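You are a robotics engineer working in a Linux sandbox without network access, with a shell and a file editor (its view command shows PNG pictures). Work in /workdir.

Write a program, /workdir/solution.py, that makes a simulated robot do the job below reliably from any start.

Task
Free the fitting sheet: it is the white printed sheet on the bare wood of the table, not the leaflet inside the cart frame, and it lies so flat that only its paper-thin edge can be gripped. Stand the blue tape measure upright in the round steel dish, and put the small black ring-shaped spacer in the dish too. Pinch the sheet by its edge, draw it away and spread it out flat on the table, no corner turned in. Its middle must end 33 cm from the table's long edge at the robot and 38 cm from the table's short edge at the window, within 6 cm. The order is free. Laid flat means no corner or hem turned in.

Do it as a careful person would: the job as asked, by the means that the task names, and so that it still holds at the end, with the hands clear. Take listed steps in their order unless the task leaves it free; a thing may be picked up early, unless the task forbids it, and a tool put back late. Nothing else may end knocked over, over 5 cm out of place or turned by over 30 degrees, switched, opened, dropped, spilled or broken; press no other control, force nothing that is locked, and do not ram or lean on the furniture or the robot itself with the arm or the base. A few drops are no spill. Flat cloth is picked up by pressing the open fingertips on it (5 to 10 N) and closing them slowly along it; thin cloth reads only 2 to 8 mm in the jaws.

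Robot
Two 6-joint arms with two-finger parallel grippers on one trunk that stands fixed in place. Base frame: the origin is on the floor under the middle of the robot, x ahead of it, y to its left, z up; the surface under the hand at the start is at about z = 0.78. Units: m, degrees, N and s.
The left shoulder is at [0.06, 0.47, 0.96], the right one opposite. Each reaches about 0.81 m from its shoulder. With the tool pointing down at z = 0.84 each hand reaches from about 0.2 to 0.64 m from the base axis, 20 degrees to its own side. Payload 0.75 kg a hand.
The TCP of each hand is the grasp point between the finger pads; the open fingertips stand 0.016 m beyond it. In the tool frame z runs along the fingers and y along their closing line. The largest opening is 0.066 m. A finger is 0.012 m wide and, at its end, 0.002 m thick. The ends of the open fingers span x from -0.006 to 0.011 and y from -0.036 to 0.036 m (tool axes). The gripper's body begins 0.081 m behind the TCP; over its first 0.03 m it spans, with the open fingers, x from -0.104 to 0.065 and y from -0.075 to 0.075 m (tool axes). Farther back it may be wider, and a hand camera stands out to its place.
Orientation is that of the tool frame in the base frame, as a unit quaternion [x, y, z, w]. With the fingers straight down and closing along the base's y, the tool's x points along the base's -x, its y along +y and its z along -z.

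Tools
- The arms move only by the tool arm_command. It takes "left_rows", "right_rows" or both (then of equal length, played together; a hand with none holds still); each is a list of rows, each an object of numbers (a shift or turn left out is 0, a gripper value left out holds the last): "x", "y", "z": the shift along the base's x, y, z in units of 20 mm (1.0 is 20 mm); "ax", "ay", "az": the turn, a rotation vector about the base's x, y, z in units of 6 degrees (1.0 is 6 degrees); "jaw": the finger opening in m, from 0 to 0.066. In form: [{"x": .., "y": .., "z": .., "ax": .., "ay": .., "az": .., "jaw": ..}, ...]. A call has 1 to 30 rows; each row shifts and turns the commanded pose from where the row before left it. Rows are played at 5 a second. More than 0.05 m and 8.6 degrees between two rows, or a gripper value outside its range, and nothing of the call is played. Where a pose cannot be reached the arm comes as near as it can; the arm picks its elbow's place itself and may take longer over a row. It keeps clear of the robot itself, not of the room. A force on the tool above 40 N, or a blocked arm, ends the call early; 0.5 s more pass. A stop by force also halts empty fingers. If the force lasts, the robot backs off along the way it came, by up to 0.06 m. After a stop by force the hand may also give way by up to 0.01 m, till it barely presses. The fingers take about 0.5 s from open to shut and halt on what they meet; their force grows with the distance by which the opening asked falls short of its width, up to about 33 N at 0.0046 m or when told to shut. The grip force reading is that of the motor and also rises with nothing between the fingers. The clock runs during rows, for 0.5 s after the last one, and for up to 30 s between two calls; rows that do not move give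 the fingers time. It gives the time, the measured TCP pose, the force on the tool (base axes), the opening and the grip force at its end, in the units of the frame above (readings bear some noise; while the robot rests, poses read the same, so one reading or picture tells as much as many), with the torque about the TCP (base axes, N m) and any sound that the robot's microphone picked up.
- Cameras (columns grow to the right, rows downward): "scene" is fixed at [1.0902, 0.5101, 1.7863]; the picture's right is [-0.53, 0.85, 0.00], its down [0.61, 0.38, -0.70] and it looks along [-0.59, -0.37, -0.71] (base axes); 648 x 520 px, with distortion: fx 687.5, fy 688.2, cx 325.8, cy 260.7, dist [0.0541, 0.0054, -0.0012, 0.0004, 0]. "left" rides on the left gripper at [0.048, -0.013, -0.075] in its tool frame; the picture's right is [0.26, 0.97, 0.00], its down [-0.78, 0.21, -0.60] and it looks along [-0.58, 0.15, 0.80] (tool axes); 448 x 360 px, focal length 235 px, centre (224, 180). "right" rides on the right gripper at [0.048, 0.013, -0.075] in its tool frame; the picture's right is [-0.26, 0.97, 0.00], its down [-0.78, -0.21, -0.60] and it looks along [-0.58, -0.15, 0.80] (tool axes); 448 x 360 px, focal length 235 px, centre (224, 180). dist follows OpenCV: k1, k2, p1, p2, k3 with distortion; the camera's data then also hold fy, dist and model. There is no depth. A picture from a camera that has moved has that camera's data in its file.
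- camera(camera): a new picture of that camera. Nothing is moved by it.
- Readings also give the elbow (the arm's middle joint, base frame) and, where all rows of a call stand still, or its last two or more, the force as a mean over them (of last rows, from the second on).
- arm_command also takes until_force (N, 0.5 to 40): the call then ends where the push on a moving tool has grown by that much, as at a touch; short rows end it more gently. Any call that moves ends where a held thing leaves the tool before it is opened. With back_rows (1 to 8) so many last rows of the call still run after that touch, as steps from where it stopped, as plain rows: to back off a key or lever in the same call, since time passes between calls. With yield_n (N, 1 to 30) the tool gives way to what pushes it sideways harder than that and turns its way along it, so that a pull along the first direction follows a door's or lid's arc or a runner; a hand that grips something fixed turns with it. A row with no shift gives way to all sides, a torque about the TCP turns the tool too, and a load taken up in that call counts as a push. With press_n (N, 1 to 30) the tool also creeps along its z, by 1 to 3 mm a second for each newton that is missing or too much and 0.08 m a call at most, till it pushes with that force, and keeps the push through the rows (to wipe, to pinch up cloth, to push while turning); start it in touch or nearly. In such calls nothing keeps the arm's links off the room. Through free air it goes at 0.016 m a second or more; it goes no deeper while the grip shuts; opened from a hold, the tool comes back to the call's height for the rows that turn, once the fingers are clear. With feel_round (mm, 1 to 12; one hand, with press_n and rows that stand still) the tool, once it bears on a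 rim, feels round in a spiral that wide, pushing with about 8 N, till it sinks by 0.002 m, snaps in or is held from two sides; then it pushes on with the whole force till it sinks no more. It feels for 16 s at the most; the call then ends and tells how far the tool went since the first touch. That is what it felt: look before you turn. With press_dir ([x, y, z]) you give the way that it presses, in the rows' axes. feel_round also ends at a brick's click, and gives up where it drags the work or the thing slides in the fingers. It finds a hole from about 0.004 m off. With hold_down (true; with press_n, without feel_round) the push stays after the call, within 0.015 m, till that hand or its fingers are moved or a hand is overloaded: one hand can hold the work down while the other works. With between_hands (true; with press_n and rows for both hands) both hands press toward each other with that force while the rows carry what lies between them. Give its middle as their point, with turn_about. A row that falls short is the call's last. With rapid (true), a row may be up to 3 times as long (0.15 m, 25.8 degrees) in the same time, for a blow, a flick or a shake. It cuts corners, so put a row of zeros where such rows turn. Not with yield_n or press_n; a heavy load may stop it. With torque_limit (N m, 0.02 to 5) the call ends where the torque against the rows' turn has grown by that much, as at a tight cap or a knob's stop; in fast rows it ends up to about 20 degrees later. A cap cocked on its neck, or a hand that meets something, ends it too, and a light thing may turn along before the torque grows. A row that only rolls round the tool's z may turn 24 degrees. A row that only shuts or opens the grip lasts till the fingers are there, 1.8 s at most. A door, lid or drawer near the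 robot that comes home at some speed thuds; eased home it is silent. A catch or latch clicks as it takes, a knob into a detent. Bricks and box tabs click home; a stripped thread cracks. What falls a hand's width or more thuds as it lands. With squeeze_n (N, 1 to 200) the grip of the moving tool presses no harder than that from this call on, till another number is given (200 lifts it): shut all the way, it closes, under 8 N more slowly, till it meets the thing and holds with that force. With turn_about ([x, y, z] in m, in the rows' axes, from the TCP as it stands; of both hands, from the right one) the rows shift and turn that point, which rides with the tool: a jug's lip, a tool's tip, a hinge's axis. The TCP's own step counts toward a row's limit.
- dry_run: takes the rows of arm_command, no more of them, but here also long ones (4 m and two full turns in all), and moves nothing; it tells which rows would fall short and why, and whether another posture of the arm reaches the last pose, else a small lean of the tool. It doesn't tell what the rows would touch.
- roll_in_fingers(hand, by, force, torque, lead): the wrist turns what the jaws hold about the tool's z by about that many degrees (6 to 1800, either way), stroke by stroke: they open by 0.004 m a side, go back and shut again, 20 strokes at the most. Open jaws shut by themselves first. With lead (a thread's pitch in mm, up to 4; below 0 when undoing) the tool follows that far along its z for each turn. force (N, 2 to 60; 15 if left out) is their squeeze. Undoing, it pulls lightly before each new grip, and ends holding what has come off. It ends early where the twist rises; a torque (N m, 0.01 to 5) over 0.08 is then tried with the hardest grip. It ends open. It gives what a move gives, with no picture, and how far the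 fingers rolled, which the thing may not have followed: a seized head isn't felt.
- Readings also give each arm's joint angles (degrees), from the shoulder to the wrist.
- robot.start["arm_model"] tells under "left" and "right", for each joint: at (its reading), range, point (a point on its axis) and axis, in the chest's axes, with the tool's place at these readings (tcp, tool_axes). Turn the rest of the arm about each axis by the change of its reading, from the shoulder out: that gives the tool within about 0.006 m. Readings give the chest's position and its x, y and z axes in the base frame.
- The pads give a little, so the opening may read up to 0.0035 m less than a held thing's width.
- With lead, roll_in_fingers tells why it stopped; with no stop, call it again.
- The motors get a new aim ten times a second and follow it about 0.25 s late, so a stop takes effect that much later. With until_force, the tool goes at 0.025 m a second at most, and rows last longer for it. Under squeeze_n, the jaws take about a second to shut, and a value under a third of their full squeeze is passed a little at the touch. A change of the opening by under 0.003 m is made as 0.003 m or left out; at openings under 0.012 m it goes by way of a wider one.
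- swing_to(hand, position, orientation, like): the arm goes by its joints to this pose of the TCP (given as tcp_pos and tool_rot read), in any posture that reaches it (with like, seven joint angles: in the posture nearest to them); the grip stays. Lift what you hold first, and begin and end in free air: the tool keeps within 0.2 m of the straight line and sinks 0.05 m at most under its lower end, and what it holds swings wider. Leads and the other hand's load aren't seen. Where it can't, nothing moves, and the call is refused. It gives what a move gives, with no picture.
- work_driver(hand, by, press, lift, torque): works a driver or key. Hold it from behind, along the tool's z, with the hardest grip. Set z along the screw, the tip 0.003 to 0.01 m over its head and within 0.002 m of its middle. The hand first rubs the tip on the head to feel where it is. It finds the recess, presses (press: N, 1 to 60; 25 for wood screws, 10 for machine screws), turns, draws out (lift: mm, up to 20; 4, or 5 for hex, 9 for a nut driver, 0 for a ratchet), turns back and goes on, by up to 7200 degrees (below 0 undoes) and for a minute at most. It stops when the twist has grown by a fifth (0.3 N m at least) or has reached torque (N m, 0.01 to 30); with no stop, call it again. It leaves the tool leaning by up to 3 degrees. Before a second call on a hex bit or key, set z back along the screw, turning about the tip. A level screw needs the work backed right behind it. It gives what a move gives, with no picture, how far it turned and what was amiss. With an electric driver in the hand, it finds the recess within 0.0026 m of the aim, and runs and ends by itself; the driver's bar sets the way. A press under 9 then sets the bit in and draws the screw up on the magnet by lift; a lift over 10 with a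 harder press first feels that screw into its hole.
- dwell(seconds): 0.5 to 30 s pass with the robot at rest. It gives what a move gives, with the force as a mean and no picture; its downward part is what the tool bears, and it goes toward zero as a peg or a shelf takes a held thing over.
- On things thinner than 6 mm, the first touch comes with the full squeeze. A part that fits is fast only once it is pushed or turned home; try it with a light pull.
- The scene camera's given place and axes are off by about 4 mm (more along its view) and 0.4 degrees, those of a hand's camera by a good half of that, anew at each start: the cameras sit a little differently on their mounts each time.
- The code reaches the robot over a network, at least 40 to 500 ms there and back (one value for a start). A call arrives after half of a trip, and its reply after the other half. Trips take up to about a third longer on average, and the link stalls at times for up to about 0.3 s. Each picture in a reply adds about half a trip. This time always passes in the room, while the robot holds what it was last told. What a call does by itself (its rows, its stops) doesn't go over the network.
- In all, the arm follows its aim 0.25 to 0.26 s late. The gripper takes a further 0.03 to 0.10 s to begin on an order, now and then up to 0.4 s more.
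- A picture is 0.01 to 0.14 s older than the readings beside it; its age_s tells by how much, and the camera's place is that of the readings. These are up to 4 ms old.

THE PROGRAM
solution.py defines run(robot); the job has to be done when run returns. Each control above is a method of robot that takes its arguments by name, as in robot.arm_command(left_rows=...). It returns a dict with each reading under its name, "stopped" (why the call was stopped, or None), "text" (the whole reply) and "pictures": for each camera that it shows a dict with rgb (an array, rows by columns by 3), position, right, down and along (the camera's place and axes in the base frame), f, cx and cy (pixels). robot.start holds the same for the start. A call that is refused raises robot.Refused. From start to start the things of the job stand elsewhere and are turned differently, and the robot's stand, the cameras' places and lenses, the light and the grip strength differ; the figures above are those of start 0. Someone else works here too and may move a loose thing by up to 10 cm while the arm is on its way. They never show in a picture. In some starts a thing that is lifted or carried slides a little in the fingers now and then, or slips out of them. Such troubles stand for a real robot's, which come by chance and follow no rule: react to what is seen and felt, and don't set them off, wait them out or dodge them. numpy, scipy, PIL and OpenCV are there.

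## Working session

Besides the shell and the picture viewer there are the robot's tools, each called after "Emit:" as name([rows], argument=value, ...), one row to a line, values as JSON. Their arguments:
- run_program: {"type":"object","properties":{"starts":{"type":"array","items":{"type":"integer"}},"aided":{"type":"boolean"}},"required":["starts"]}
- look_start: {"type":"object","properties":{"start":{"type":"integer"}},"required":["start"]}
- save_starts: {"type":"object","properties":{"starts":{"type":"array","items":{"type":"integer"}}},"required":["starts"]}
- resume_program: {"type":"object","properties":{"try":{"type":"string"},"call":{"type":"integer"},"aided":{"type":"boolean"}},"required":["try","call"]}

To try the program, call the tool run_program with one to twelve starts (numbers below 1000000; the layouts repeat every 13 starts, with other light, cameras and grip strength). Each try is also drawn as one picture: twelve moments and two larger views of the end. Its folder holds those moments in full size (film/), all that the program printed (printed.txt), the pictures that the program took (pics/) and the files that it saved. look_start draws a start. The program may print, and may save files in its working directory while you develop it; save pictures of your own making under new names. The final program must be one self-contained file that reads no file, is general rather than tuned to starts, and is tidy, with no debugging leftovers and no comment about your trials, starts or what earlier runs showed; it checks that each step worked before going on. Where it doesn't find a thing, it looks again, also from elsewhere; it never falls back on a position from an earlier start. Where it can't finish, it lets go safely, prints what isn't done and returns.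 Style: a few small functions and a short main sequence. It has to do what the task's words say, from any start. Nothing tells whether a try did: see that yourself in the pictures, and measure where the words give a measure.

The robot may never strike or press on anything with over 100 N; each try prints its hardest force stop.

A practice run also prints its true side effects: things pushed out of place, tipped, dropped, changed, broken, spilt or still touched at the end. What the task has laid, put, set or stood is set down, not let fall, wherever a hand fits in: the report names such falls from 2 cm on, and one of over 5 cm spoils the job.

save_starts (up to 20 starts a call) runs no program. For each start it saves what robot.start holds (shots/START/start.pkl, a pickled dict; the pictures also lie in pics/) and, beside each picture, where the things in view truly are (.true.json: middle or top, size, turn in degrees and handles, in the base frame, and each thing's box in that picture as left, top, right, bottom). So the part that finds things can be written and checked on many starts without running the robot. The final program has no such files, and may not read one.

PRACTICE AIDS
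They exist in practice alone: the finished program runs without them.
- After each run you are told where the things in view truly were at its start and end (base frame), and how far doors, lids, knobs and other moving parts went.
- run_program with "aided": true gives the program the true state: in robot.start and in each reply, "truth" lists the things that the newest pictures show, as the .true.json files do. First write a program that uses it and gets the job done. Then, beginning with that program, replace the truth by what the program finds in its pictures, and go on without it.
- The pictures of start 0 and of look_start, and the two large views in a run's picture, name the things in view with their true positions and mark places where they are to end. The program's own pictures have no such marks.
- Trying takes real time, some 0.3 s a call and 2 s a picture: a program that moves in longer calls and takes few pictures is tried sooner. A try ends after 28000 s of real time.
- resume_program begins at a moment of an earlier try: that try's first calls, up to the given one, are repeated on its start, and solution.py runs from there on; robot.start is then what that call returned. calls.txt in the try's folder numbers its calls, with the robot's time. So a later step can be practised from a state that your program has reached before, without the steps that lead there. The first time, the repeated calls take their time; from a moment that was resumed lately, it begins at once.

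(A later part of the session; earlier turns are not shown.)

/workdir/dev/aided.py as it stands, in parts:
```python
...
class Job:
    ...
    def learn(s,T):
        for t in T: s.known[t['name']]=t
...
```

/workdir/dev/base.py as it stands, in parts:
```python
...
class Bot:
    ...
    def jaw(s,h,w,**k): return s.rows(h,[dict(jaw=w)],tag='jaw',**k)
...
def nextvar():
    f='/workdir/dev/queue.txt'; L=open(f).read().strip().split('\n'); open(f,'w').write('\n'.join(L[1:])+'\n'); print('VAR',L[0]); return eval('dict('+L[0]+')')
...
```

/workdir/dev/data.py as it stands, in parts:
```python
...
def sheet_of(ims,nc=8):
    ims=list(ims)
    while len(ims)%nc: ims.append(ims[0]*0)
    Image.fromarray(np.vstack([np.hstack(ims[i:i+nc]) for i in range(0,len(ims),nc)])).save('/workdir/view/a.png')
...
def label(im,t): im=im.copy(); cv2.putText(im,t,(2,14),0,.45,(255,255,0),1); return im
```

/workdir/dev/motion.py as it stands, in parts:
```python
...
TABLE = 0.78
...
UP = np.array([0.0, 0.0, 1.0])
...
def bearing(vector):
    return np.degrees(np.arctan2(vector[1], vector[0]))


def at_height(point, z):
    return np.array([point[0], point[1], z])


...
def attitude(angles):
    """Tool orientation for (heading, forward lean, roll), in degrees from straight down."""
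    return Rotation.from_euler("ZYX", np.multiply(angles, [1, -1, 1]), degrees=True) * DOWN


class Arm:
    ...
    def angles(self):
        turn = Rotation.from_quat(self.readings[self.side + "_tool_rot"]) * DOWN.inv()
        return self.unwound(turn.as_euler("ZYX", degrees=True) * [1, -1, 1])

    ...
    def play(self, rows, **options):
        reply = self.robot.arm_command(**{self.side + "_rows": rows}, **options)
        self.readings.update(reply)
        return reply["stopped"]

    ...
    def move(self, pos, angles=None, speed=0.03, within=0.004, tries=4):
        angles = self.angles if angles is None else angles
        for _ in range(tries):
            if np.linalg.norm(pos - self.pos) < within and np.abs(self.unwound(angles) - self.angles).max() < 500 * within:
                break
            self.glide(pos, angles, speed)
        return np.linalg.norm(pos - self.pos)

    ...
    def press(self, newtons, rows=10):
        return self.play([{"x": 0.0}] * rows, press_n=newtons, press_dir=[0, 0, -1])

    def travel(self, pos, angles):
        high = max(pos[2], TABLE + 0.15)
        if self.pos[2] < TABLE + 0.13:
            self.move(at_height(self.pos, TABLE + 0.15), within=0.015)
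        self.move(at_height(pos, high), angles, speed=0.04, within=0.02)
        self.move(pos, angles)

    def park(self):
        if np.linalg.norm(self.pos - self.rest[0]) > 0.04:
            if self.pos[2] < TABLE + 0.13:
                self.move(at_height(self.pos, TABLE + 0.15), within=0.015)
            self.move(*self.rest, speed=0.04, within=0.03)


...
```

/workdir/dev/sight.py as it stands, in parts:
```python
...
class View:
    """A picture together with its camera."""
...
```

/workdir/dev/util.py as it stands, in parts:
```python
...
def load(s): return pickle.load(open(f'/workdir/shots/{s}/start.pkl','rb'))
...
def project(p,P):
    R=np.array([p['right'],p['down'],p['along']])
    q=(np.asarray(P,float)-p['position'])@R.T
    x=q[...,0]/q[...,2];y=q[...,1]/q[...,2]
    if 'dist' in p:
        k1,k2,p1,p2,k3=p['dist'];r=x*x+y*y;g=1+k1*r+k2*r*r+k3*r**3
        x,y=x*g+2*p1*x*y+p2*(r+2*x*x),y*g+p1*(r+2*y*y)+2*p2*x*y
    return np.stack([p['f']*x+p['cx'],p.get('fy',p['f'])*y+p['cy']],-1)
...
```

```bash
cd /workdir; ls runs/004_start0 runs/039_start4; for i in 002 004 005 006 007 008 009 010 011 012 013 014 015 016 017 018 019 020; do echo "== $i"; head -c 700 runs/${i}_start0/printed.txt; done
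```

```text
runs/004_start0:
calls.txt
film
film.png
log.pkl
pics
printed.txt
solution.py

runs/039_start4:
calls.txt
film
film.png
log.pkl
pics
printed.txt
solution.py
== 002
/workdir/runs/002_start0 ['.link', 'solution.py', 'printed.txt', 'pics'] ['Refused', 'start']
right t 1.6 err mm [0.3 3.8 0. ] deg [-0.5  0.7  0. ] F [12.5, 10.6, 7.0] None [] [39.6, -1.0, 0.0, 93.2, 0.1, 88.7, 39.5]
time: 1.6
left_tcp_pos: [0.262, 0.1248, 1.0886]
left_tool_rot: [0.002, 1.0, 0.005, -0.003]
left_contact_force: [-1.0, 0.4, -1.0]
left_wrist_torque: [-0.09, -0.02, -0.01]
left_grip_width: 0.0661
left_grasp_force: 0.0
left_joint angles: [59.6, 8.9, 0.0, 73.2, 0.1, 98.6, 59.4]
left_elbow: [0.113, 0.3789, 1.247]
right_tcp_pos: [0.3303, -0.2462, 1.05]
right_tool_rot: [0.0, 1.0, -0.004, -0.006]
right_contact_force: [12.5, 10.6, 7.0]
right_wrist_torque: [-0.34, 0.28, 0.01]
right_grip_w== 004
time: 40.9
left_tcp_pos: [0.3306, 0.2984, 1.0015]
left_tool_rot: [0.172, 0.985, -0.003, -0.015]
left_contact_force: [6.5, -3.9, -0.1]
left_wrist_torque: [-0.05, -0.21, 0.05]
left_grip_width: 0.0516
left_grasp_force: 0.0
left_joint angles: [31.8, -5.1, 0.0, 107.2, 0.9, 79.5, 11.8]
left_elbow: [0.0881, 0.453, 1.264]
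right_tcp_pos: [0.4245, 0.016, 0.8556]
right_tool_rot: [-0.419, 0.903, 0.04, 0.092]
right_contact_force: [-1.8, -2.9, -12.1]
right_wrist_torque: [0.26, -0.25, 0.0]
right_grip_width: 0.0316
right_grasp_force: 33.6
right_joint angles: [53.5, 51.5, 0.0, 47.9, -1.1, 69.2, 3.9]
right_elbow: [0.222, -0.252, 1.1001]
right joints allow a turn about the tool's z of: [170.0, -170.0]
chest po== 005
   sheet ([0.428, 0.124, 0.78], [[0.547, -0.009, 0.78], [0.524, 0.274, 0.78], [0.309, 0.257, 0.78], [0.331, -0.026, 0.78]], 0.78, 1.0)
go l t=93.2 p=[0.4835, 0.2704, 0.8299] a=[ 4.2  0.2 -0.2] F=[-4.9, 2.4, 2.1] w=0.0658 g=0.0  
go l t=95.7 p=[0.4813, 0.2708, 0.7989] a=[3.9 0.1 0.2] F=[-0.1, 1.0, 3.5] w=0.0658 g=0.0  
 l t=98.5 p=[0.4823, 0.2695, 0.797] a=[ 3.8  0.6 -0.4] F=[2.3, -0.9, 11.9] w=0.0655 g=0.1  
: [[1.0, 0.0, 0.0003], [0.0, 1.0, 0.0001], [-0.0003, -0.0001, 1.0]]
 l t=101.4 p=[0.482, 0.2667, 0.7968] a=[ 4.   0.7 -0.4] F=[1.1, -1.7, 12.7] w=0.0304 g=1.2  
   sheet ([0.43, 0.136, 0.78], [[0.552, 0.006, 0.78], [0.523, 0.288, 0.78], [0.308, 0.266, 0.78], [0.337, -0.017, 0.78]], 0.78,== 006
TRIAL 0.3 0.0 0 -4 8 0.066
 l t=102.7 p=[0.461, 0.2782, 0.7962] a=[ 4.9 -0.3 -3.4] F=[-3.3, 7.1, 14.3] w=0.0 g=26.0  
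go l t=106.7 p=[0.4598, 0.2752, 0.8283] a=[ 4.6 -0.6 -3.2] F=[1.7, -0.7, -8.5] w=0.0 g=25.9  
   sheet ([0.428, 0.124, 0.78], [[0.547, -0.009, 0.78], [0.524, 0.274, 0.78], [0.309, 0.257, 0.78], [0.331, -0.026, 0.78]], 0.78, 1.0)
jaw l t=110.0 p=[0.4671, 0.2727, 0.8231] a=[ 4.5  1.7 -4.4] F=[-0.5, -1.1, 5.0] w=0.04 g=0.0  
TRIAL 0.3 0.015 -90 0 8 0.066
 l t=125.6 p=[0.4653, 0.2537, 0.797] a=[-85.2   0.4   0.9] F=[5.4, -1.5, 12.8] w=0.0 g=26.0  
go l t=129.6 p=[0.4647, 0.2518, 0.8281] a=[-85.4   0.3   0.2] F=[1.3, -1.1, -8.3] w=0.0 g=25.8  
   sheet ([0.394, 0.122, 0.78], [[0.5== 007
8 0 -0.59 [0.4225 0.2286 0.7975] 11.3 [-0.37, -0.17, -0.09] 
8 3 1.92 [0.4221 0.2278 0.7988] 11.1 [-0.65, -0.28, 0.02] 
8 6 4.79 [0.4224 0.2265 0.8006] 12.1 [-0.73, -0.24, 0.03] 
8 3 2.73 [0.4224 0.2271 0.7991] 13.5 [-0.13, 0.3, -0.07] 
8 0 -0.24 [0.4228 0.2282 0.7975] 15.1 [-0.14, 0.36, -0.15] 
8 -3 -3.09 [0.423  0.2292 0.7976] 15.3 [0.93, 0.45, -0.06] 
8 -6 -5.84 [0.423  0.2305 0.7993] 13.7 [0.86, 0.45, -0.06] 
8 -3 -3.91 [0.4228 0.2297 0.7983] 11.1 [0.12, -0.26, 0.06] 
8 0 -1.05 [0.4224 0.2285 0.7972] 11.3 [-0.69, -0.29, 0.04] 
15 0 -1.05 [0.423  0.228  0.7968] 19.4 [-0.5, 0.21, 0.01] 
15 3 1.46 [0.4232 0.2267 0.7985] 19.4 [-0.85, -0.17, -0.13] 
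15 6 4.32 [0.4231 0.2256 0.8   ] 19.4 [-0.8== 008
level 5.8 0.8009 -7.0 0.8001 -> -1.24
TRIAL along 0.35 gap 0.008 press 8 w0 0.04 dw 0.003: roll -1.6 stops [0.0165] w 0.0014 33.2 top 0.825 [0.468, 0.131, 0.795]
   sheet ([0.475, 0.136, 0.785], [[0.618, 0.031, 0.78], [0.526, 0.296, 0.784], [0.334, 0.244, 0.78], [0.41, -0.029, 0.78]], 0.802, 1.0)
TRIAL along 0.35 gap 0.008 press 15 w0 0.04 dw 0.003: roll -2.0 stops [0.0139] w 0.0017 32.9 top 0.809 [0.476, 0.148, 0.788]
   sheet ([0.482, 0.136, 0.785], [[0.627, 0.032, 0.78], [0.529, 0.296, 0.793], [0.341, 0.243, 0.78], [0.42, -0.03, 0.78]], 0.807, 1.0)
TRIAL along 0.35 gap 0.008 press 8 w0 0.06 dw 0.003: roll -1.8 stops [] w 0.0017 33.2 top 0.813 [0.499, 0.162, 0.788]
   sheet ([0.508, 0.145,== 009
[ 4.70279064  0.15379098 -1.84145841]
 c [0.429, 0.124, 0.78] yaw 4 cz [0 0 0 0] top 0 1.0 w 0.0304 0.0 [0.4506 0.2556 0.7965]
 c [0.429, 0.125, 0.78] yaw 4 cz [0 0 0 0] top 0 1.0 w 0.0249 1.0 [0.4507 0.2542 0.7968]
None l t=106.0 p=[0.4514, 0.2559, 0.797] a=[ 4.5  0.5 -2.1] F=[-2.0, 2.2, 0.5] w=0.0174 g=0.1 stopped in row 3 (left hand): the held thing left the tool; the commanded pose is now the measured one 
 c [0.43, 0.124, 0.782] yaw 4 cz [0 0 0 0] top 6 1.0 w 0.0174 0.1 [0.4514 0.2559 0.797 ]
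 c [0.434, 0.124, 0.782] yaw 5 cz [0 0 0 0] top 6 1.0 w 0.0125 0.1 [0.4543 0.2538 0.7967]
None l t=109.7 p=[0.4548, 0.2536, 0.7971] a=[ 4.6  1.4 -2.6] F=[-1.8, 2.0, 1.7] w=0.0061 g=2.7 stopped in r== 010
 c [0.475, 0.136, 0.785] yaw 16 cz [0 4 0 0] top 22 1.0 w 0.0304 0.2 [0.4586 0.2471 0.8616]
  pressed c [0.475, 0.137, 0.787] yaw 16 cz [0 0 0 0] top 18 1.0 w 0.0 23.0 [0.4711 0.2492 0.7973]
0.35 0.03 c [0.47, 0.141, 0.785] yaw 18 cz [0 4 0 0] top 22 1.0 w 0.0 22.8 [0.4589 0.2534 0.8269]
  pressed c [0.47, 0.141, 0.786] yaw 18 cz [0 0 0 0] top 18 1.0 w 0.0 22.6 [0.4532 0.2726 0.7962]
0.35 0.01 c [0.469, 0.14, 0.785] yaw 18 cz [0 4 0 0] top 22 1.0 w 0.0 23.1 [0.4438 0.2747 0.8285]
  pressed c [0.471, 0.138, 0.785] yaw 17 cz [0 4 0 0] top 22 1.0 w 0.0 22.9 [0.4785 0.2819 0.7957]
0.2 0.01 c [0.471, 0.138, 0.785] yaw 17 cz [0 4 0 0] top 22 1.0 w 0.0 22.9 [0.4708 0.2852 0.8275]
  pressed c [0.471== 011
VAR along=.35,w0=.036,roll=-1.5
[ 4.5  0.3 -2. ]
shut c [0.434, 0.124, 0.782] yaw 6 cz [ 1 21  0  0] top 21 1.0 w 0.0032 6.9 [0.4527 0.2579 0.7968]
None l t=110.2 p=[0.4477, 0.2602, 0.8027] a=[ 4.9 -1.2 -1.2] F=[-2.3, 1.4, -0.8] w=0.0 g=25.4 stopped in row 4 (left hand): the held thing left the tool; the commanded pose is now the measured one 
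lift c [0.432, 0.126, 0.782] yaw 8 cz [ 1 12  0  0] top 13 1.0 w 0.0 25.4 [0.4477 0.2602 0.8027]
drag c [0.432, 0.126, 0.782] yaw 8 cz [ 1 12  0  0] top 13 1.0 w 0.0 25.9 [0.5532 0.2771 0.8115]
end c [0.432, 0.126, 0.782] yaw 8 cz [ 1 12  0  0] top 13 1.0 w 0.0496 0.1 [0.5045 0.3371 0.8992]
== 012
VAR along=0,turn=-45,w0=.04,drag=(.05,.02)
level 6.8 0.7996 -6.5 0.7987 -> -0.83
[-40.1   0.7  -0.7]
shut c [0.431, 0.133, 0.78] yaw 1 cz [0 6 0 0] top 6 1.0 w 0.0038 4.4 [0.5188 0.262  0.797 ]
lift c [0.422, 0.137, 0.78] yaw -1 cz [ 0 11  0  0] top 11 1.0 w 0.0012 33.0 [0.5134 0.2651 0.8013]
drag c [0.478, 0.157, 0.781] yaw -2 cz [ 0 25  0  0] top 25 1.0 w 0.0012 33.6 [0.5705 0.2822 0.8155]
end c [0.478, 0.157, 0.78] yaw -1 cz [0 5 0 0] top 5 1.0 w 0.0502 0.0 [0.522  0.3407 0.8998]
== 013
VAR along=.35,w0=.05,roll=-1.5,rows=2
[ 5.  -0.1 -1.6]
shut c [0.474, 0.144, 0.791] yaw 21 cz [21 61  7  1] top 61 0.99 w 0.0041 6.5 [0.4521 0.2495 0.7969]
lift c [0.494, 0.154, 0.788] yaw 32 cz [ 5 70  0  3] top 70 0.99 w 0.0014 32.6 [0.4484 0.2536 0.8022]
drag c [0.596, 0.168, 0.792] yaw 32 cz [27 79  0  5] top 79 0.97 w 0.0014 32.8 [0.5529 0.269  0.8112]
end c [0.599, 0.158, 0.788] yaw 35 cz [30 27  0  2] top 30 1.0 w 0.0499 0.0 [0.5065 0.3301 0.9006]
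== 014
== 015
[ 8 10 -5]
pressed c [0.479, 0.157, 0.78] yaw -1 cz [0 0 0 0] top 2 1.0 w 0.0139 0.0 [0.5703 0.2817 0.7967]
[8 8 0]
opened c [0.492, 0.17, 0.78] yaw -2 cz [0 0 0 0] top 3 1.0 w 0.0548 0.0 [0.5697 0.2794 0.7979]
[7 8 0]
up c [0.489, 0.171, 0.78] yaw 1 cz [0 5 0 0] top 5 1.0 w 0.0548 0.0 [0.5616 0.2849 0.8156]
[ 9 10 -5]
[ 9 10 -5]
pressed c [0.49, 0.17, 0.78] yaw 1 cz [0 5 0 0] top 5 1.0 w 0.0252 0.4 [0.5789 0.2935 0.7964]
[ 8 10 -5]
opened c [0.487, 0.165, 0.78] yaw 1 cz [0 5 0 0] top 5 1.0 w 0.0554 0.0 [0.5789 0.2928 0.7974]
[ 8  9 -5]
up c [0.487, 0.165, 0.78] yaw 1 cz [0 5 0 0] top 5 1.0 w 0.0554 0.1 [0.5702 0.2958 0.8129]
[ 8  9 -5]
== 016
VAR along=0,turn=-45,w0=.06,roll=-.8
[-39.8  -0.1  -0.5]
0.0351 [-1 -1  0] [0.427, 0.127, 0.78]; 0.0203 [ 7 19  6] [0.433, 0.132, 0.781]; 0.0014 [24 28  0] [0.432, 0.139, 0.781]; shut c [0.432, 0.139, 0.781] yaw -2 cz [0 0 0 0] top 19 1.0 w 0.0014 32.7 [0.5098 0.2561 0.7971]
[23 28  0]
drag c [0.489, 0.158, 0.782] yaw -1 cz [ 0 19  1  0] top 37 1.0 w 0.0014 33.1 [0.5608 0.2748 0.8158]
end c [0.482, 0.149, 0.781] yaw 3 cz [0 0 0 0] top 20 1.0 w 0.0505 0.0 [0.5581 0.2769 0.8527]
[ 8 14  0]
== 017
VAR along=0,turn=-45,w0=.027,roll=-.8
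[-40.5   0.4  -0.5]
0.0174 [1 0 0] [0.429, 0.125, 0.78]; None l t=102.6 p=[0.5215, 0.2679, 0.7967] a=[-40.5   0.5  -0.7] F=[1.2, -0.9, 1.0] w=0.0096 g=0.7 stopped in row 4 (left hand): the held thing left the tool; the commanded pose is now the measured one 
0.0096 [3 5 0] [0.427, 0.13, 0.78]; 0.002 [5 4 0] [0.427, 0.131, 0.78]; shut c [0.427, 0.131, 0.78] yaw 2 cz [0 0 0 0] top 0 1.0 w 0.002 0.0 [0.5218 0.2683 0.797 ]
[5 4 0]
drag c [0.426, 0.131, 0.78] yaw 2 cz [0 0 0 0] top 0 1.0 w 0.0 26.0 [0.5732 0.2868 0.8174]
end c [0.426, 0.131, 0.78] yaw 2 cz [0 0 0 0] top 0 1.0 w 0.0499 0.0 [0.5705 0.2888 0.8522]
[5 4 0]
== 018
VAR along=0.04,turn=0,w0=.04,roll=-1.5
[ 5.2  0.6 -2. ]
None l t=98.7 p=[0.5215, 0.2605, 0.7967] a=[ 4.8  0.6 -2. ] F=[0.2, -0.6, 1.1] w=0.0252 g=1.5 stopped in row 4 (left hand): the held thing left the tool; the commanded pose is now the measured one 
0.0252 [0 3 1] [0.435, 0.124, 0.781]; 0.0113 [ 7  8 22] [0.443, 0.123, 0.785]; 0.0 [ 0 10  0] [0.432, 0.121, 0.781]; shut c [0.432, 0.121, 0.781] yaw 4 cz [0 0 0 0] top 8 1.0 w 0.0 25.6 [0.5217 0.2609 0.7972]
[0 9 0]
drag c [0.43, 0.122, 0.781] yaw 5 cz [0 3 0 0] top 7 1.0 w 0.0 25.9 [0.5723 0.2809 0.8131]
end c [0.43, 0.122, 0.781] yaw 5 cz [0 3 0 0] top 7 1.0 w 0.0502 0.1 [0.5679 0.283  0.8513]
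[ 0  8 -3]
== 019
start c [0.478, 0.157, 0.781] yaw -2 cz [ 0 24  0  0] top 24 1.0 w 0.0012 33.0 [0.57   0.2822 0.8139]
[ 14  15 -24]
0 c [0.481, 0.161, 0.781] yaw -2 cz [ 0 24  0  0] top 24 1.0 w 0.0012 32.6 [0.5728 0.285  0.8134]
[ 15  17 -24] [-23.3, 7.8, 1.3] [-12.1, -17.3, 11.5]
1 c [0.481, 0.162, 0.784] yaw -1 cz [ 3 24  0  0] top 24 1.0 w 0.0012 33.1 [0.5749 0.289  0.8138]
[ 12  14 -21] [-20.0, 6.8, 0.9] [-10.8, -15.2, 11.5]
2 c [0.482, 0.163, 0.785] yaw -1 cz [ 0 22  0  0] top 22 1.0 w 0.0012 32.9 [0.5766 0.2899 0.8119]
[ 12  14 -22] [-25.3, 5.5, 0.9] [-5.3, -7.3, 11.9]
3 c [0.483, 0.163, 0.786] yaw -2 cz [ 0 23  3  0] top 23 1.0 w 0.0012 32.9 [0.5787 0.2902 0.8124]
[ 12  14 -20] [-25.9, 4.0, 1.0] [-8== 020
{'name': 'tape measure', 'centre': [0.447, 0.099, 0.814], 'size': [0.072, 0.032, 0.067], 'yaw': -138.0, 'tilt': 1, 'foot_top_z': [0.78, 0.847]}
go r t=2.6 p=[0.1625, -0.1871, 1.0536] a=[69.5 -0.5  0.9] F=[6.0, 13.0, 4.6] w=0.0661 g=0.0  
go l t=28.5 p=[0.1611, 0.1818, 1.068] a=[-71.2  -3.3   2.2] F=[4.1, -9.9, 0.5] w=0.0661 g=0.0  
go r t=31.8 p=[0.3303, -0.1914, 0.8981] a=[44.5 20.2  0.1] F=[0.0, -3.4, 4.3] w=0.0661 g=0.0  
go r t=34.1 p=[0.3694, -0.1492, 0.9282] a=[45.  -0.4 -0.1] F=[-11.9, -11.8, -4.1] w=0.0661 g=0.1  
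go l t=37.7 p=[0.3621, 0.1988, 0.929] a=[-29.5   0.4  -0.2] F=[-11.5, 9.9, -2.7] w=0.0244 g=0.0  
go r t=40.6 p=[0.3003, -0.0004, 0.9437] a=[59.8 39.6  0.3] F=[7.4, 16.2, -
```

View /workdir/start0/pics/000_scene.png

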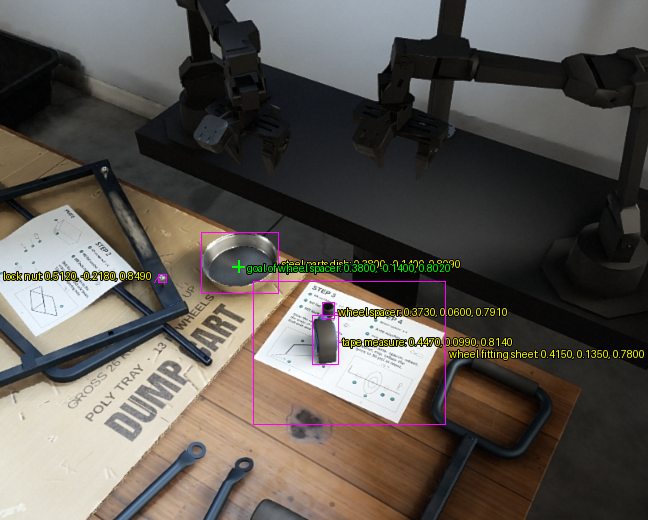

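```bash
cd /workdir; for d in runs/02[2-9]_* runs/03[1-9]_*; do echo "== $d"; head -c 900 $d/printed.txt; done; cat dev/base.py | tail -20; cat dev/queue.txt
```

```text
== runs/022_start1
roll0 0.32
roll0 0.45
   STOP left 191.2 stopped in row 3 (left hand): the held thing left the tool; the commanded pose is now the measured one [0.5049 0.2904 0.7964] [2.6, -0.6, 0.6]
   STOP left 192.9 stopped in row 2 (left hand): the held thing left the tool; the commanded pose is now the measured one [0.5041 0.2902 0.7972] [-10.1, 4.0, -0.4]
dr -3.0(-2.9) op 40 out 8 F 8(13) e 1,1,16.6 30:0/1^0 20:2/3^0 9:-7/1^0! 4:-8/3^0! w 0.0 25.8 -10/1^0 
dr 3.0(3.1) op 40 out 8 F 8(12) e 1,5,18.1 30:4/13^0 20:9/18^0 10:13/23^0 0:20/29^0 w 0.0 25.9 19/30^0 
dr -2.0(-2.1) op 40 out 8 F 8(13) e -1,-0,16.3 30:4/13^0 20:-4/15^10 10:-10/18^17 2:-14/21^18 w 0.0015 32.8 -13/26^32 HELD
== runs/023_start1
roll0 0.31
VAR dr=0,F=18
   STOP left 188.2 stopped in row 4 (left hand): the held thing left the tool; 
dr 0.0(0.3) op 40 out 8 F 18(24) e 1,6,16.8 30:3/3^0 20:7/7^0 12:10/10^0 0:14/14^0 w 0.0 1.6 16/16^0 
== runs/024_start1
roll0 0.31
VAR dr=2,F=18
dr 2.0(2.0) op 40 out 8 F 18(22) e 2,7,17.3 31:3/3^0 20:7/7^0 11:11/12^0 0:18/18^0 w 0.0 25.7 18/19^0 
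== runs/025_start1
roll0 0.31
VAR dr=-2,F=18
   STOP left 176.4 stopped in row 3 (left hand): the held thing left the tool; 
dr -2.0(-1.8) op 40 out 8 F 18(21) e 1,1,16.0 30:6/6^0 19:0/7^5! 10:-6/9^4 2:-10/8^5 w 0.0012 32.9 -9/12^19 HELD
drawn 22 [0.591, 0.131, 0.782] yaw 8 cz [ 6 15  0  0] top 16 1.0 [16 13 -9] 0.0012
end [0.591, 0.13, 0.781] yaw 9 cz [6 6 0 0] top 8 1.0 [ 9 10  0] 0.0402
== runs/026_start1
roll0 0.31
VAR dr=1,F=8
dr 1.0(1.0) op 40 out 8 F 8(13) e 2,3,17.0 30:4/4^0 20:8/9^0 10:14/14^0 0:20/21^0 w 0.0 25.3 20/21^0 
== runs/027_start1
roll0 0.02
VAR dr=-1,F=18
   STOP left 175.8 stopped in row 3 (left hand): the held thing left the tool; 
   STOP left 177.8 stopped in row 3 (left hand): the held thing left the tool; 
dr -1.0(-1.0) op 40 out 8 F 18(20) e 1,2,16.2 31:3/4^0 20:-5/4^3! 10:-15/4^6! 2:-13/6^6 w 0.0015 32.6 -13/6^19 HELD
drawn 20 [0.58, 0.137, 0.782] yaw 6 cz [ 2 16  0  0] top 17 1.0 [ 18  11 -14] 0.0015
end [0.58, 0.136, 0.78] yaw 7 cz [0 4 0 0] top 4 1.0 [12  8 -4] 0.0405
== runs/028_start1
roll0 0.31
VAR dr=-3,F=18
   STOP left 177.1 stopped in row 3 (left hand): the held thing left the tool; 
dr -3.0(-2.7) op 40 out 8 F 18(21) e 2,2,16.6 30:0/1^0 21:3/3^0 13:-5/1^0! 0:-7/2^1 w 0.0 25.5 -7/2^1 
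== runs/029_start1
roll0 0.31
VAR dr=-4.2,F=18
   STOP left 188.3 stopped in row 4 (left hand): the held thing left the tool; 
dr -4.2(-3.8) op 40 out 8 F 18(20) e 2,4,16.6 30:0/1^0 21:0/1^0 10:0/2^1 0:-8/2^17 w 0.0 3.7 -11/-6^3 
== runs/031_start3
roll0 0.56
VAR op=.05
aim 2.0,-0.0 sc 0.92 37@-0:-1/-1^0 25@5:1/2^0 13@7:7/7^0 0@7:14/14^0 w 0.0 25.6 
 [0.426, 0.109, 0.78] yaw 6 cz [0 0 0 0] top 0 1.0 [0 0 0] 0.0
== runs/032_start11
roll0 -1.34
VAR op=.05
aim -0.1,2.4 2.1,2.8 -0.8,3.6 2.9,0.5 sc 0.91 38@0:4/4^0 26@6:8/8^0 13@8:12/12^0 0@8:19/19^0 w 0.0 26.1 
 [0.431, 0.146, 0.78] yaw 3 cz [0 0 0 0] top 0 1.0 [0 1 0] 0.0
== runs/033_start8
roll0 -0.36
VAR op=.05
aim -0.8,-0.2 sc 0.91 37@-0:0/1^0 25@6:2/2^0 12@7:8/8^0 0@7:16/16^0 w 0.0 23.1 
 [0.415, 0.095, 0.78] yaw 1 cz [0 0 0 0] top 0 1.0 [0 0 0] 0.0
== runs/034_start3
roll0 0.56
VAR op=.046
aim 1.5,0.8 | 47@-3[-3,3]-3/-2^0 36@-1[-22,5]-22/-20^6 25@3[-32,6]-32/-19^15 15@6[-40,6]-38/-17^17 7@7[-45,6]-44/-14^18 2@7[-46,6]-46/-10^18 w 0.0015 33.1 HELD
 [0.406, 0.094, 0.781] yaw 1 cz [ 0 11  0  0] top 29 1.0 [ 25  29 -11] 0.0015
drawn 24 [0.59, 0.081, 0.784] yaw 6 cz [19 15  0  0] top 37 1.0 [22 29  4] 0.0015
end [0.587, 0.074, 0.781] yaw 7 cz [1 0 0 0] top 18 1.0 [ 7 11  1] 0.0396
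== runs/035_start11
roll0 -1.47
VAR op=.046
aim -1.1,2.1 | 45@-3[-3,3]-7/-7^0 36@-0[-11,2]-7/-6^0 26@3[-18,3]-5/-6^0 16@7[-24,4]-3/-3^0 7@8[-29,4]1/0^0 0@8[-32,3]5/5^0 w 0.0 26.0 
 [0.423, 0.136, 0.78] yaw 3 cz [0 0 0 0] top 0 1.0 [0 1 0] 0.0
== runs/036_start3
roll0 0.44 zt 0.7796
VAR F=12
STOP 191.7  the held thing left t
dyaw 1 aim 0.0,1.1 | 39@-2.7[3,1]0/0^0 30@-0.9[2,3]-1/0^0 20@1.0[-6,5]-8/-2^5! 10@2.8[-9,6]-2/6^5 0@5.0[-14,6]5/13^5 w 0.0 24.2 
 [0.405, 0.119, 0.78] yaw -4 cz [0 3 0 0] top 4 1.0 [ 8  2 -3] 0.0
== runs/037_start11
roll0 -1.49 zt 0.7804
VAR F=12
dyaw 25 aim 0.6,-3.2 1.9,8.3 0.6,18.9 -0.1,24.4 -1.7,4.1 | 40@-2.7[1,3]0/0^0 30@-1.2[-4,3]3/4^0 21@0.9[-9,4]8/9^0 10@3.2[-12,5]15/16^0 0@5.4[-15,4]21/21^0 w 0.0 26.4 
 [0.395, 0.162, 0.78] yaw 20 cz [0 0 0 0] top 0 1.0 [0 0 0] 0.0
== runs/038_start8
roll0 -0.26 zt 0.7801
VAR F=12
STOP 191.5  the held thing left t
dyaw 3 aim 0.3,1.6 | 39@-2.9[3,2]0/-1^0 28@-1.1[-1,4]0/2^4 20@0.9[-6,7]-9/0^5! 9@2.5[-12,8]-5/4^5 0@4.8[-16,8]-2/7^5 w 0.0 26.1 
 [0.377, 0.124, 0.781] yaw -18 cz [ 0  3  0 -2] top 4 1.0 [13  1 -1] 0.0
== runs/039_start4
roll0 -1.78 zt 0.7798
VAR F=12
STOP 260.8  the held thing left t
dyaw 3 aim 0.3,2.6 3.9,9.3 3.2,3.0 -1.8,-2.0 -0.3,0.2 | 40@-1.9[3,-1]0/-1^0 30@-0.4[-5,1]-2/3^11 20@1.7[-10,2]-8/7^18 9@3.7[-16,3]-21/14^23! 1@5.7[-18,4]-15/20^19 w 0.0014 28.4 HELD
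 [0.408, 0.202, 0.781] yaw 1 cz [ 0 11  0  0] top 29 1.0 [ 25  29 -11] 0.0014
end [0.399, 0.19, 0.781] yaw 2 cz [0 0 0 0] top 18 1.0 [ 8 13  0] 0.0406
    b.step(h,[0,0,0],ax*a,n=n,press_n=press,tag=None)
    b.step(h,[0,0,0],n=4,press_n=press,tag=None)
    return eul(b.rot(h))[2],b.pos(h)[2]
def level(b,h,press=6):
    b.step(h,[0,0,0],n=8,press_n=press,tag=None)
    r1,z1=rollby(b,h,7,press); r2,z2=rollby(b,h,-14,press)
    k=(b.st[h+'_grip_width']/2+.002)*np.pi/180
    r0=(r1+r2)/2-(z1-z2)/(2*k); print('level',round(r1,1),z1,round(r2,1),z2,'->',round(r0,2))
    return r0
def edge(b,along):
    b.look('scene'); t=b.true('wheel fitting sheet'); C=np.array(t['own_corners'])
    n=(C[0]-C[1])/np.linalg.norm(C[0]-C[1]); e=C[1]+(C[2]-C[1])*along
    return e,n,np.degrees(np.arctan2(*(C[1]-C[2])[1::-1]))
def sh(b,cam,tag=''):
    b.look(cam); t=b.true('wheel fitting sheet'); C=np.array(t['own_corners'])
    print(tag,'c',t['centre'],'yaw %.0f'%np.degrees(np.arctan2(*(C[1]-C[2]+C[0]-C[3])[1::-1])),'cz',np.round((C[:,2]-.78)*1000).astype(int),'top %.0f'%((t['top_z']-.78)*1000),t['lies_open'],'w',b.st['left_grip_width'],b.st['left_grasp_force'],b.pos('left'))
def nextvar():
    f='/workdir/dev/queue.txt'; L=open(f).read().strip().split('\n'); open(f,'w').write('\n'.join(L[1:])+'\n'); print('VAR',L[0]); return eval('dict('+L[0]+')')
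def blunt(b):
    C=np.array(b.true('wheel fitting sheet')['own_corners']); d=C[0]+C[2]-C[3]-C[1]; return np.round(d*1000).astype(int)
```

```bash
cd /workdir; for d in runs/030_*; do echo "== $d"; grep -E "level|^w|lean|sheet|STOP" $d/printed.txt | head -c 1500; done
```

```text
== runs/030_start0
STOP 173.7  the held thing left t
STOP 196.4  the held thing left t
  sheet [0.423, 0.133, 0.78] yaw 4 cz [0 0 0 0] top 0 1.0 [-1 -1  0]
level 0.15 bias -0.63 [ 4. -1. 16.]
STOP 275.2  the held thing left t
STOP 278.8  the held thing left t
  sheet [0.428, 0.141, 0.78] yaw 2 cz [0 3 0 0] top 3 1.0 [ 8  8 -3]
w 0.0 25.8
level 0.15 bias -1.33 [ 2.  1. 16.]
STOP 297.8  the held thing left t
  sheet [0.433, 0.147, 0.78] yaw 1 cz [0 4 0 0] top 4 1.0 [ 9  9 -4]
w 0.0 25.5
level 0.15 bias -2.42 [ 1.  1. 16.]
  sheet [0.433, 0.147, 0.78] yaw 1 cz [0 0 0 0] top 0 1.0 [8 9 0]
w 0.0 26.1
level 0.15 bias 0.06 [ 8. -3. 16.]
STOP 335.9  the held thing left t
  sheet [0.44, 0.153, 0.782] yaw -3 cz [ 6 21  0  0] top 21 1.0 [ 16  13 -15]
w 0.0012 33.3
lean 24 w 0.0012 32.9
  sheet [0.539, 0.19, 0.781] yaw -23 cz [ 0 18  1  0] top 18 1.0 [ 25   7 -17]
== runs/030_start10
STOP 25.2  the held thing left t
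STOP 44.8  the held thing left t
  sheet [0.423, 0.193, 0.78] yaw 1 cz [0 0 0 0] top 0 1.0 [0 0 0]
STOP 230.0  the force on the tool
level -1.61 bias 0.48 [ 8. -1. 47.]
STOP 294.3  the force on the tool
  sheet [0.423, 0.192, 0.78] yaw 1 cz [0 0 0 0] top 0 1.0 [0 0 0]
w 0.0296 0.1
STOP 299.8  the force on the tool
STOP 305.5  the force on the tool
lean 30 w 0.0299 0.8
  sheet [0.423, 0.193, 0.78] yaw 1 cz [0 0 0 0] top 0 1.0 [0 0 0]
== runs/030_start11
STOP 19.8  the force on the tool
STOP 22.6  the force on the tool
STOP 41.8  the force on the tool
STOP 44.7  the force on the tool
  sheet [0.419, 0.135, 0.78] yaw 4 cz [0 0 0 0] top 0 1.0 [0 1 0]
level -1.51 bias -0.35 [ 9. -2. 19.]
  sheet [0.434, 0.143, 0.78] yaw 5 cz [0 0 0 0] top 0 1.0 [0 0 0]
w 0.0 25.2
level -1.51 bias -1.64 [ 4. -2. 19.]
  sheet [0.445, 0.147, 0.78] yaw 5 cz [0 0 0 0] top 0 1.0 [0 0 0]
w 0.0 25.8
level -1.51 bias -2.31 [ 4. -3. 20.]
  sheet [0.454, 0.145, 0.78] yaw 7 cz [0 0 0 0] top 0 1.0 [1 0 0]
w 0.0 25.2
level -1.51 bias 0.46 [ 8. -4. 19.]
  sheet [0.465, 0.157, 0.78] yaw 5 cz [0 0 0 0] top 0 1.0 [0 0 0]
w 0.0 24.9
== runs/030_start3
  sheet [0.42, 0.095, 0.78] yaw 6 cz [0 0 0 0] top 0 1.0 [0 0 0]
level 0.28 bias -0.60 [ 7. -3. 16.]
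STOP 183.2  the held thing left t
  sheet [0.383, 0.127, 0.78] yaw -15 cz [ 0  2  0 -1] top 4 1.0 [15  2 -1]
w 0.0 25.4
level 0.28 bias -1.62 [ 3. -1. 16.]
STOP 211.3  the held thing left t
  sheet [0.388, 0.128, 0.781] yaw -12 cz [0 1 0 0] top 9 1.0 [18  6 -1]
w 0.0 26.1
level 0.28 bias -2.01 [ 3. -2. 16.]
STOP 227.9  the held thing left t
  sheet [0.404, 0.123, 0.782] yaw -7 cz [1 8 0 0] top 12 1.0 [23 11 -7]
w 0.0 26.1
level 0.28 bias -0.43 [ 3. -3. 16.]
STOP 245.2  the held thing left t
  sheet [0.421, 0.137, 0.784] yaw -8 cz [ 0 22  1  0] top 26 1.0 [ 36  23 -21]
w 0.0012 33.2
lean 28 w 0.0012 32.9
  sheet [0.533, 0.118, 0.781] yaw -20 cz [0 9 0 0] top 12 1.0 [29  8 -9]
== runs/030_start4
  sheet [0.403, 0.185, 0.78] yaw 6 cz [0 0 0 0] top 0 1.0 [0 0 0]
level -1.56 bias -0.10 [ 7. -2. 18.]
  sheet [0.414, 0.196, 0.78] yaw 5 cz [0 0 0 0] top 0 1.0 [ 0 -1  0]
w 0.0 22.6
level -1.56 bias -1.27 [ 5. -1. 17.]
  sheet [0.42, 0.204, 0.78] yaw 6 cz [0 5 0 0] top 5 1.0 [ 0  1 -5]
w 0.0 22.2
level -1.56 bias -2.17 [ 6. -1. 17.]
STOP 260.2  the held thing left t
  sheet [0.421, 0.21, 0.781] yaw 2 cz [ 0 15  0  0] top 15 1.0 [ 13  14 -15]
w 0.0014 29.1
lean 20 w 0.0014 28.6
STOP 283.4  the force on the tool
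STOP 284.7  the force on the tool
STOP 285.9  the force on the tool
STOP 288.7  the force on the tool
  sheet [0.574, 0.181, 0.78] yaw 2 cz [0 8 0 0] top 8 1.0 [11 10 -8]
== runs/030_start5
  sheet [0.414, 0.135, 0.78] yaw 4 cz [0 0 0 0] top 0 1.0 [0 0 0]
level 0.33 bias -0.71 [ 3.  1. 16.]
STOP 153.2  the held thing left t
STOP 156.1  the held thing left t
  sheet [0.375, 0.17, 0.78] yaw -15 cz [ 0  0  0 -2] top 4 1.0 [15  2  2]
w 0.0 16.6
level 0.33 bias -1.55 [ 0.  0. 16.]
  sheet [0.413, 0.153, 0.785] yaw 0 cz [14 12  2  0] top 20 1.0 [23 24  4]
w 0.0016 4.6
lean 26 w 0.0016 5.1
  sheet [0.56, 0.156, 0.782] yaw -9 cz [0 8 3 0] top 16 1.0 [25 15 -5]
== runs/030_start8
  sheet [0.408, 0.082, 0.78] yaw 2 cz [0 0 0 0] top 0 1.0 [1 0 0]
level -0.06 bias -0.89 [ 3. -2. 17.]
STOP 188.1  the held thing left t
  sheet [0.412, 0.083, 0.78] yaw 2 cz [0 0 0 0] top 1 1.0 [2 1 0]
w 0.0 25.4
level -0.06 bias -1.53 [ 7. -3. 17.]
STOP 217.0  the held thing left t
  sheet [0.409, 0.078, 0.78] yaw -1 cz [0 2 0 0] top 2 1.0 [ 3  0 -2]
w 0.0 25.8
level -0.06 bias -2.09 [ 7. -3. 17.]
STOP 247.5  the held thing left t
  sheet [0.379, 0.11, 0.78] yaw -20 cz [ 0  1  0 -2] top 4 1.0 [17  1  1]
w 0.0 9.5
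level -0.06 bias -0.19 [ 6. -3. 18.]
  sheet [0.397, 0.119, 0.781] yaw -20 cz [0 0 1 0] top 4 1.0 [18  1  1]
w 0.0 25.9
== runs/030_start9
  sheet [0.417, 0.137, 0.78] yaw 5 cz [0 0 0 0] top 0 1.0 [0 0 0]
level 0.46 bias -0.64 [ 5. -1. 16.]
STOP 208.4  the held thing left t
  sheet [0.388, 0.167, 0.78] yaw -10 cz [0 3 0 0] top 6 1.0 [11  5 -3]
w 0.0 26.0
level 0.46 bias -1.80 [ 2.  0. 16.]
  sheet [0.387, 0.174, 0.78] yaw -11 cz [0 1 0 0] top 2 1.0 [13  6 -1]
w 0.0 25.3
level 0.46 bias -2.47 [ 4. -2. 16.]
  sheet [0.386, 0.173, 0.78] yaw -10 cz [0 1 0 0] top 2 1.0 [12  6 -1]
w 0.0 25.6
level 0.46 bias 0.23 [ 8. -3. 16.]
STOP 283.3  the held thing left t
  sheet [0.413, 0.161, 0.782] yaw -3 cz [ 1 18  0  0] top 18 1.0 [ 19  13 -17]
w 0.0013 33.1
lean 24 w 0.0013 33.3
  sheet [0.581, 0.137, 0.781] yaw 3 cz [0 9 0 0] top 12 1.0 [16 12 -9]
```

```bash
cd /workdir; cat dev/util.py | head -40; python3 - <<'E'
import sys; sys.path.insert(0,'dev')
from data import *
ims=[]
for s in (0,1,3,4,5,8):
    d=load(s); p=d['pictures']['scene']; v=View(p)
    im=(255*(p['rgb']/255.)**.5).astype(np.uint8).copy()
    for z,col in ((.83,(255,0,0)),(.78,(0,255,0))):
        for x in (.10,.15,.20):
            P=np.array([[x,y,z] for y in np.linspace(-.7,.7,29)])
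            for u,w in zip(*v.project(P)): cv2.circle(im,(int(u),int(w)),1,col,-1)
    ims.append(label(im,str(s)))
sheet_of(ims,3)
E
```

```text
import pickle, json, numpy as np, cv2
from PIL import Image
def load(s): return pickle.load(open(f'/workdir/shots/{s}/start.pkl','rb'))
def truth(s):
    seen={}
    for c in ['scene','left','right']:
        for t in json.load(open(f'/workdir/shots/{s}/pics/000_{c}.true.json'))['things']:
            seen.setdefault(t['name'],t)
    return seen
def project(p,P):
    R=np.array([p['right'],p['down'],p['along']])
    q=(np.asarray(P,float)-p['position'])@R.T
    x=q[...,0]/q[...,2];y=q[...,1]/q[...,2]
    if 'dist' in p:
        k1,k2,p1,p2,k3=p['dist'];r=x*x+y*y;g=1+k1*r+k2*r*r+k3*r**3
        x,y=x*g+2*p1*x*y+p2*(r+2*x*x),y*g+p1*(r+2*y*y)+2*p2*x*y
    return np.stack([p['f']*x+p['cx'],p.get('fy',p['f'])*y+p['cy']],-1)
def top(p,z=.78,x0=.2,x1=.95,y0=-.35,y1=.65,res=.001):
    X,Y=np.meshgrid(np.arange(x1,x0,-res),np.arange(y1,y0,-res),indexing='ij')
    uv=project(p,np.stack([X,Y,np.full_like(X,z)],-1)).astype(np.float32)
    return cv2.remap(p['rgb'],uv[...,0],uv[...,1],cv2.INTER_CUBIC)
```

View /workdir/view/a.png

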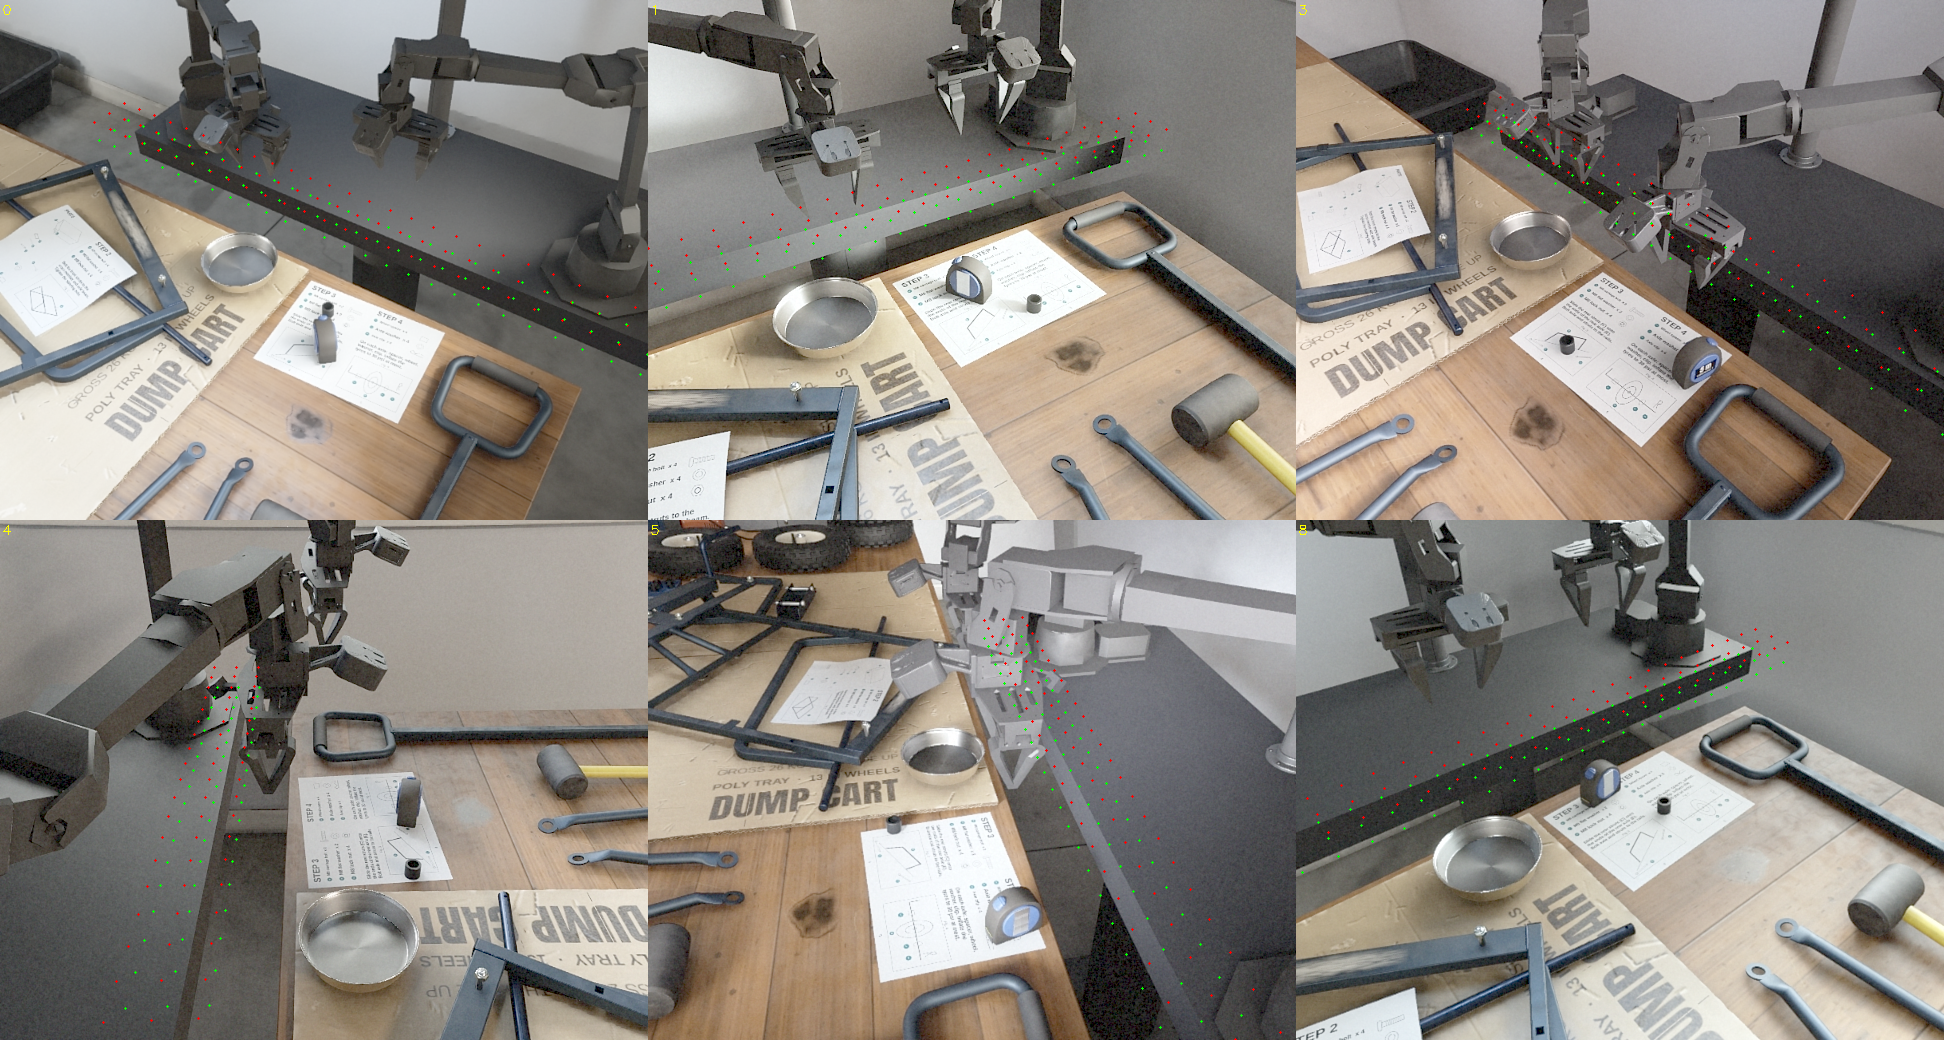

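```bash
cd /workdir; cat > dev/over.py <<'E'
import sys; sys.path.insert(0,'/workdir/dev')
from aided import *
from base import nextvar
def T(j):
    t=next(t for t in j.readings['truth'] if t['name']=='wheel fitting sheet'); return t,np.array(t['own_corners'])
def tip(a): return a.pos+attitude(a.angles).apply([0,-a.width/2,.016])
def show(j,tag,cam=None):
    if cam:
        r=j.robot.camera(camera=cam); j.readings.update(r); j.log.append((cam,r['pictures'][cam],r['truth'],{k:v for k,v in j.readings.items() if k.startswith(('left','right'))},tag,None))
    t,C=T(j); a=j.left; e=(C[2]+C[3])/2; p=tip(a)
    print(tag,'c %.3f %.3f'%tuple(t['centre'][:2]),'yaw %.0f'%bearing(C[0]-C[3]),'edge %.3f'%e[0],'cz',np.round((C[:,2]-.78)*1000).astype(int),'top %.0f'%((t['top_z']-.78)*1000),'| tip %.3f %.0f r%.0f w%.1f g%.0f'%(p[0],(p[2]-.78)*1000,a.angles[2],a.width*1000,a.force))
def tipmove(a,p,ang,**k):
    return a.move(p-attitude(ang).apply([0,-a.width/2,.016]),ang,**k)
def slide(j,over=.025,F=5):
    a=j.left; t,C=T(j); e=at_height((C[2]+C[3])/2,TABLE)
    a.jaw(0.0); a.travel(e+[.05,0,.035],(-90,0,0)); a.press(F,10); show(j,'pressed')
    for k in range(3):
        t,C=T(j); d=.28-over-(C[2,0]+C[3,0])/2
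        if abs(d)<.004: break
        n=int(abs(d)/.006)+1
        a.play([{'x':float(d/n/.02)}]*n+[{'x':0.}],press_n=F); show(j,'slid')
    a.move(at_height(a.pos,TABLE+.06),within=.01,tries=2); show(j,'up')
def scoop(j,th=20,op=.04,depth=.01,gap=.004,path=((.012,.012,20),(.022,.025,30),(.035,.035,40)),deeper=.012):
    a=j.left; t,C=T(j); e=at_height((C[2]+C[3])/2,TABLE); ang=np.array([-90,0,th]); z=attitude(ang).apply(UP)
    a.jaw(op); p=e-[gap,0,0]+z*depth/np.cos(np.radians(th))
    tipmove(a,p+UP*.03,ang,within=.002); tipmove(a,p,ang,speed=.008,within=.002); show(j,'down','left')
    for dx,dz,r in path:
        tipmove(a,p+[dx,0,dz],(-90,0,r),speed=.005,within=.003,tries=2); show(j,'lift','left')
    a.move(a.pos+attitude(a.angles).apply(UP)*deeper,speed=.005,within=.003,tries=2); show(j,'deeper','left')
    y=attitude(a.angles).apply([0,1,0]); n=8; s=-y*op/2/n/.02
    a.play([{'jaw':float(w),'x':float(s[0]),'z':float(s[2])} for w in np.linspace(op,0,n+1)[1:]]); a.jaw(0.); show(j,'shut','left')
    return a.width>.0005
def push(j,h=.02,roll=40):
    a=j.left; t,C=T(j); goal=np.array(j.known['assembly table right end']['top'])+[-.035,.005,0]
    tipmove(a,at_height(tip(a),TABLE+h),(-90,0,roll),speed=.008,within=.004,tries=2); show(j,'level','scene')
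    for k in (3,2,1):
        t,C=T(j); a.move(a.pos+at_height(goal-t['centre'],0)/k,speed=.012,within=.005,tries=2); show(j,'push','scene')
    tipmove(a,at_height(tip(a),TABLE+.006),a.angles,speed=.005,within=.003,tries=2)
    a.jaw(.012); a.move(a.pos+[-.04,0,.008],speed=.008,within=.008,tries=2); show(j,'free','scene'); a.park(); show(j,'end','scene')
E
cat > solution.py <<'E'
import sys; sys.path.insert(0,'/workdir/dev')
from over import *
def run(robot):
    j=Job(robot); j.readings.update(robot.camera(camera='scene')); j.learn(j.readings['truth'])
    try:
        slide(j)
        if scoop(j,**nextvar()): push(j)
    finally: pickle.dump(j.log,open('log.pkl','wb'))
E
echo "th=20" > dev/queue.txt
```

```text
(no output)
```

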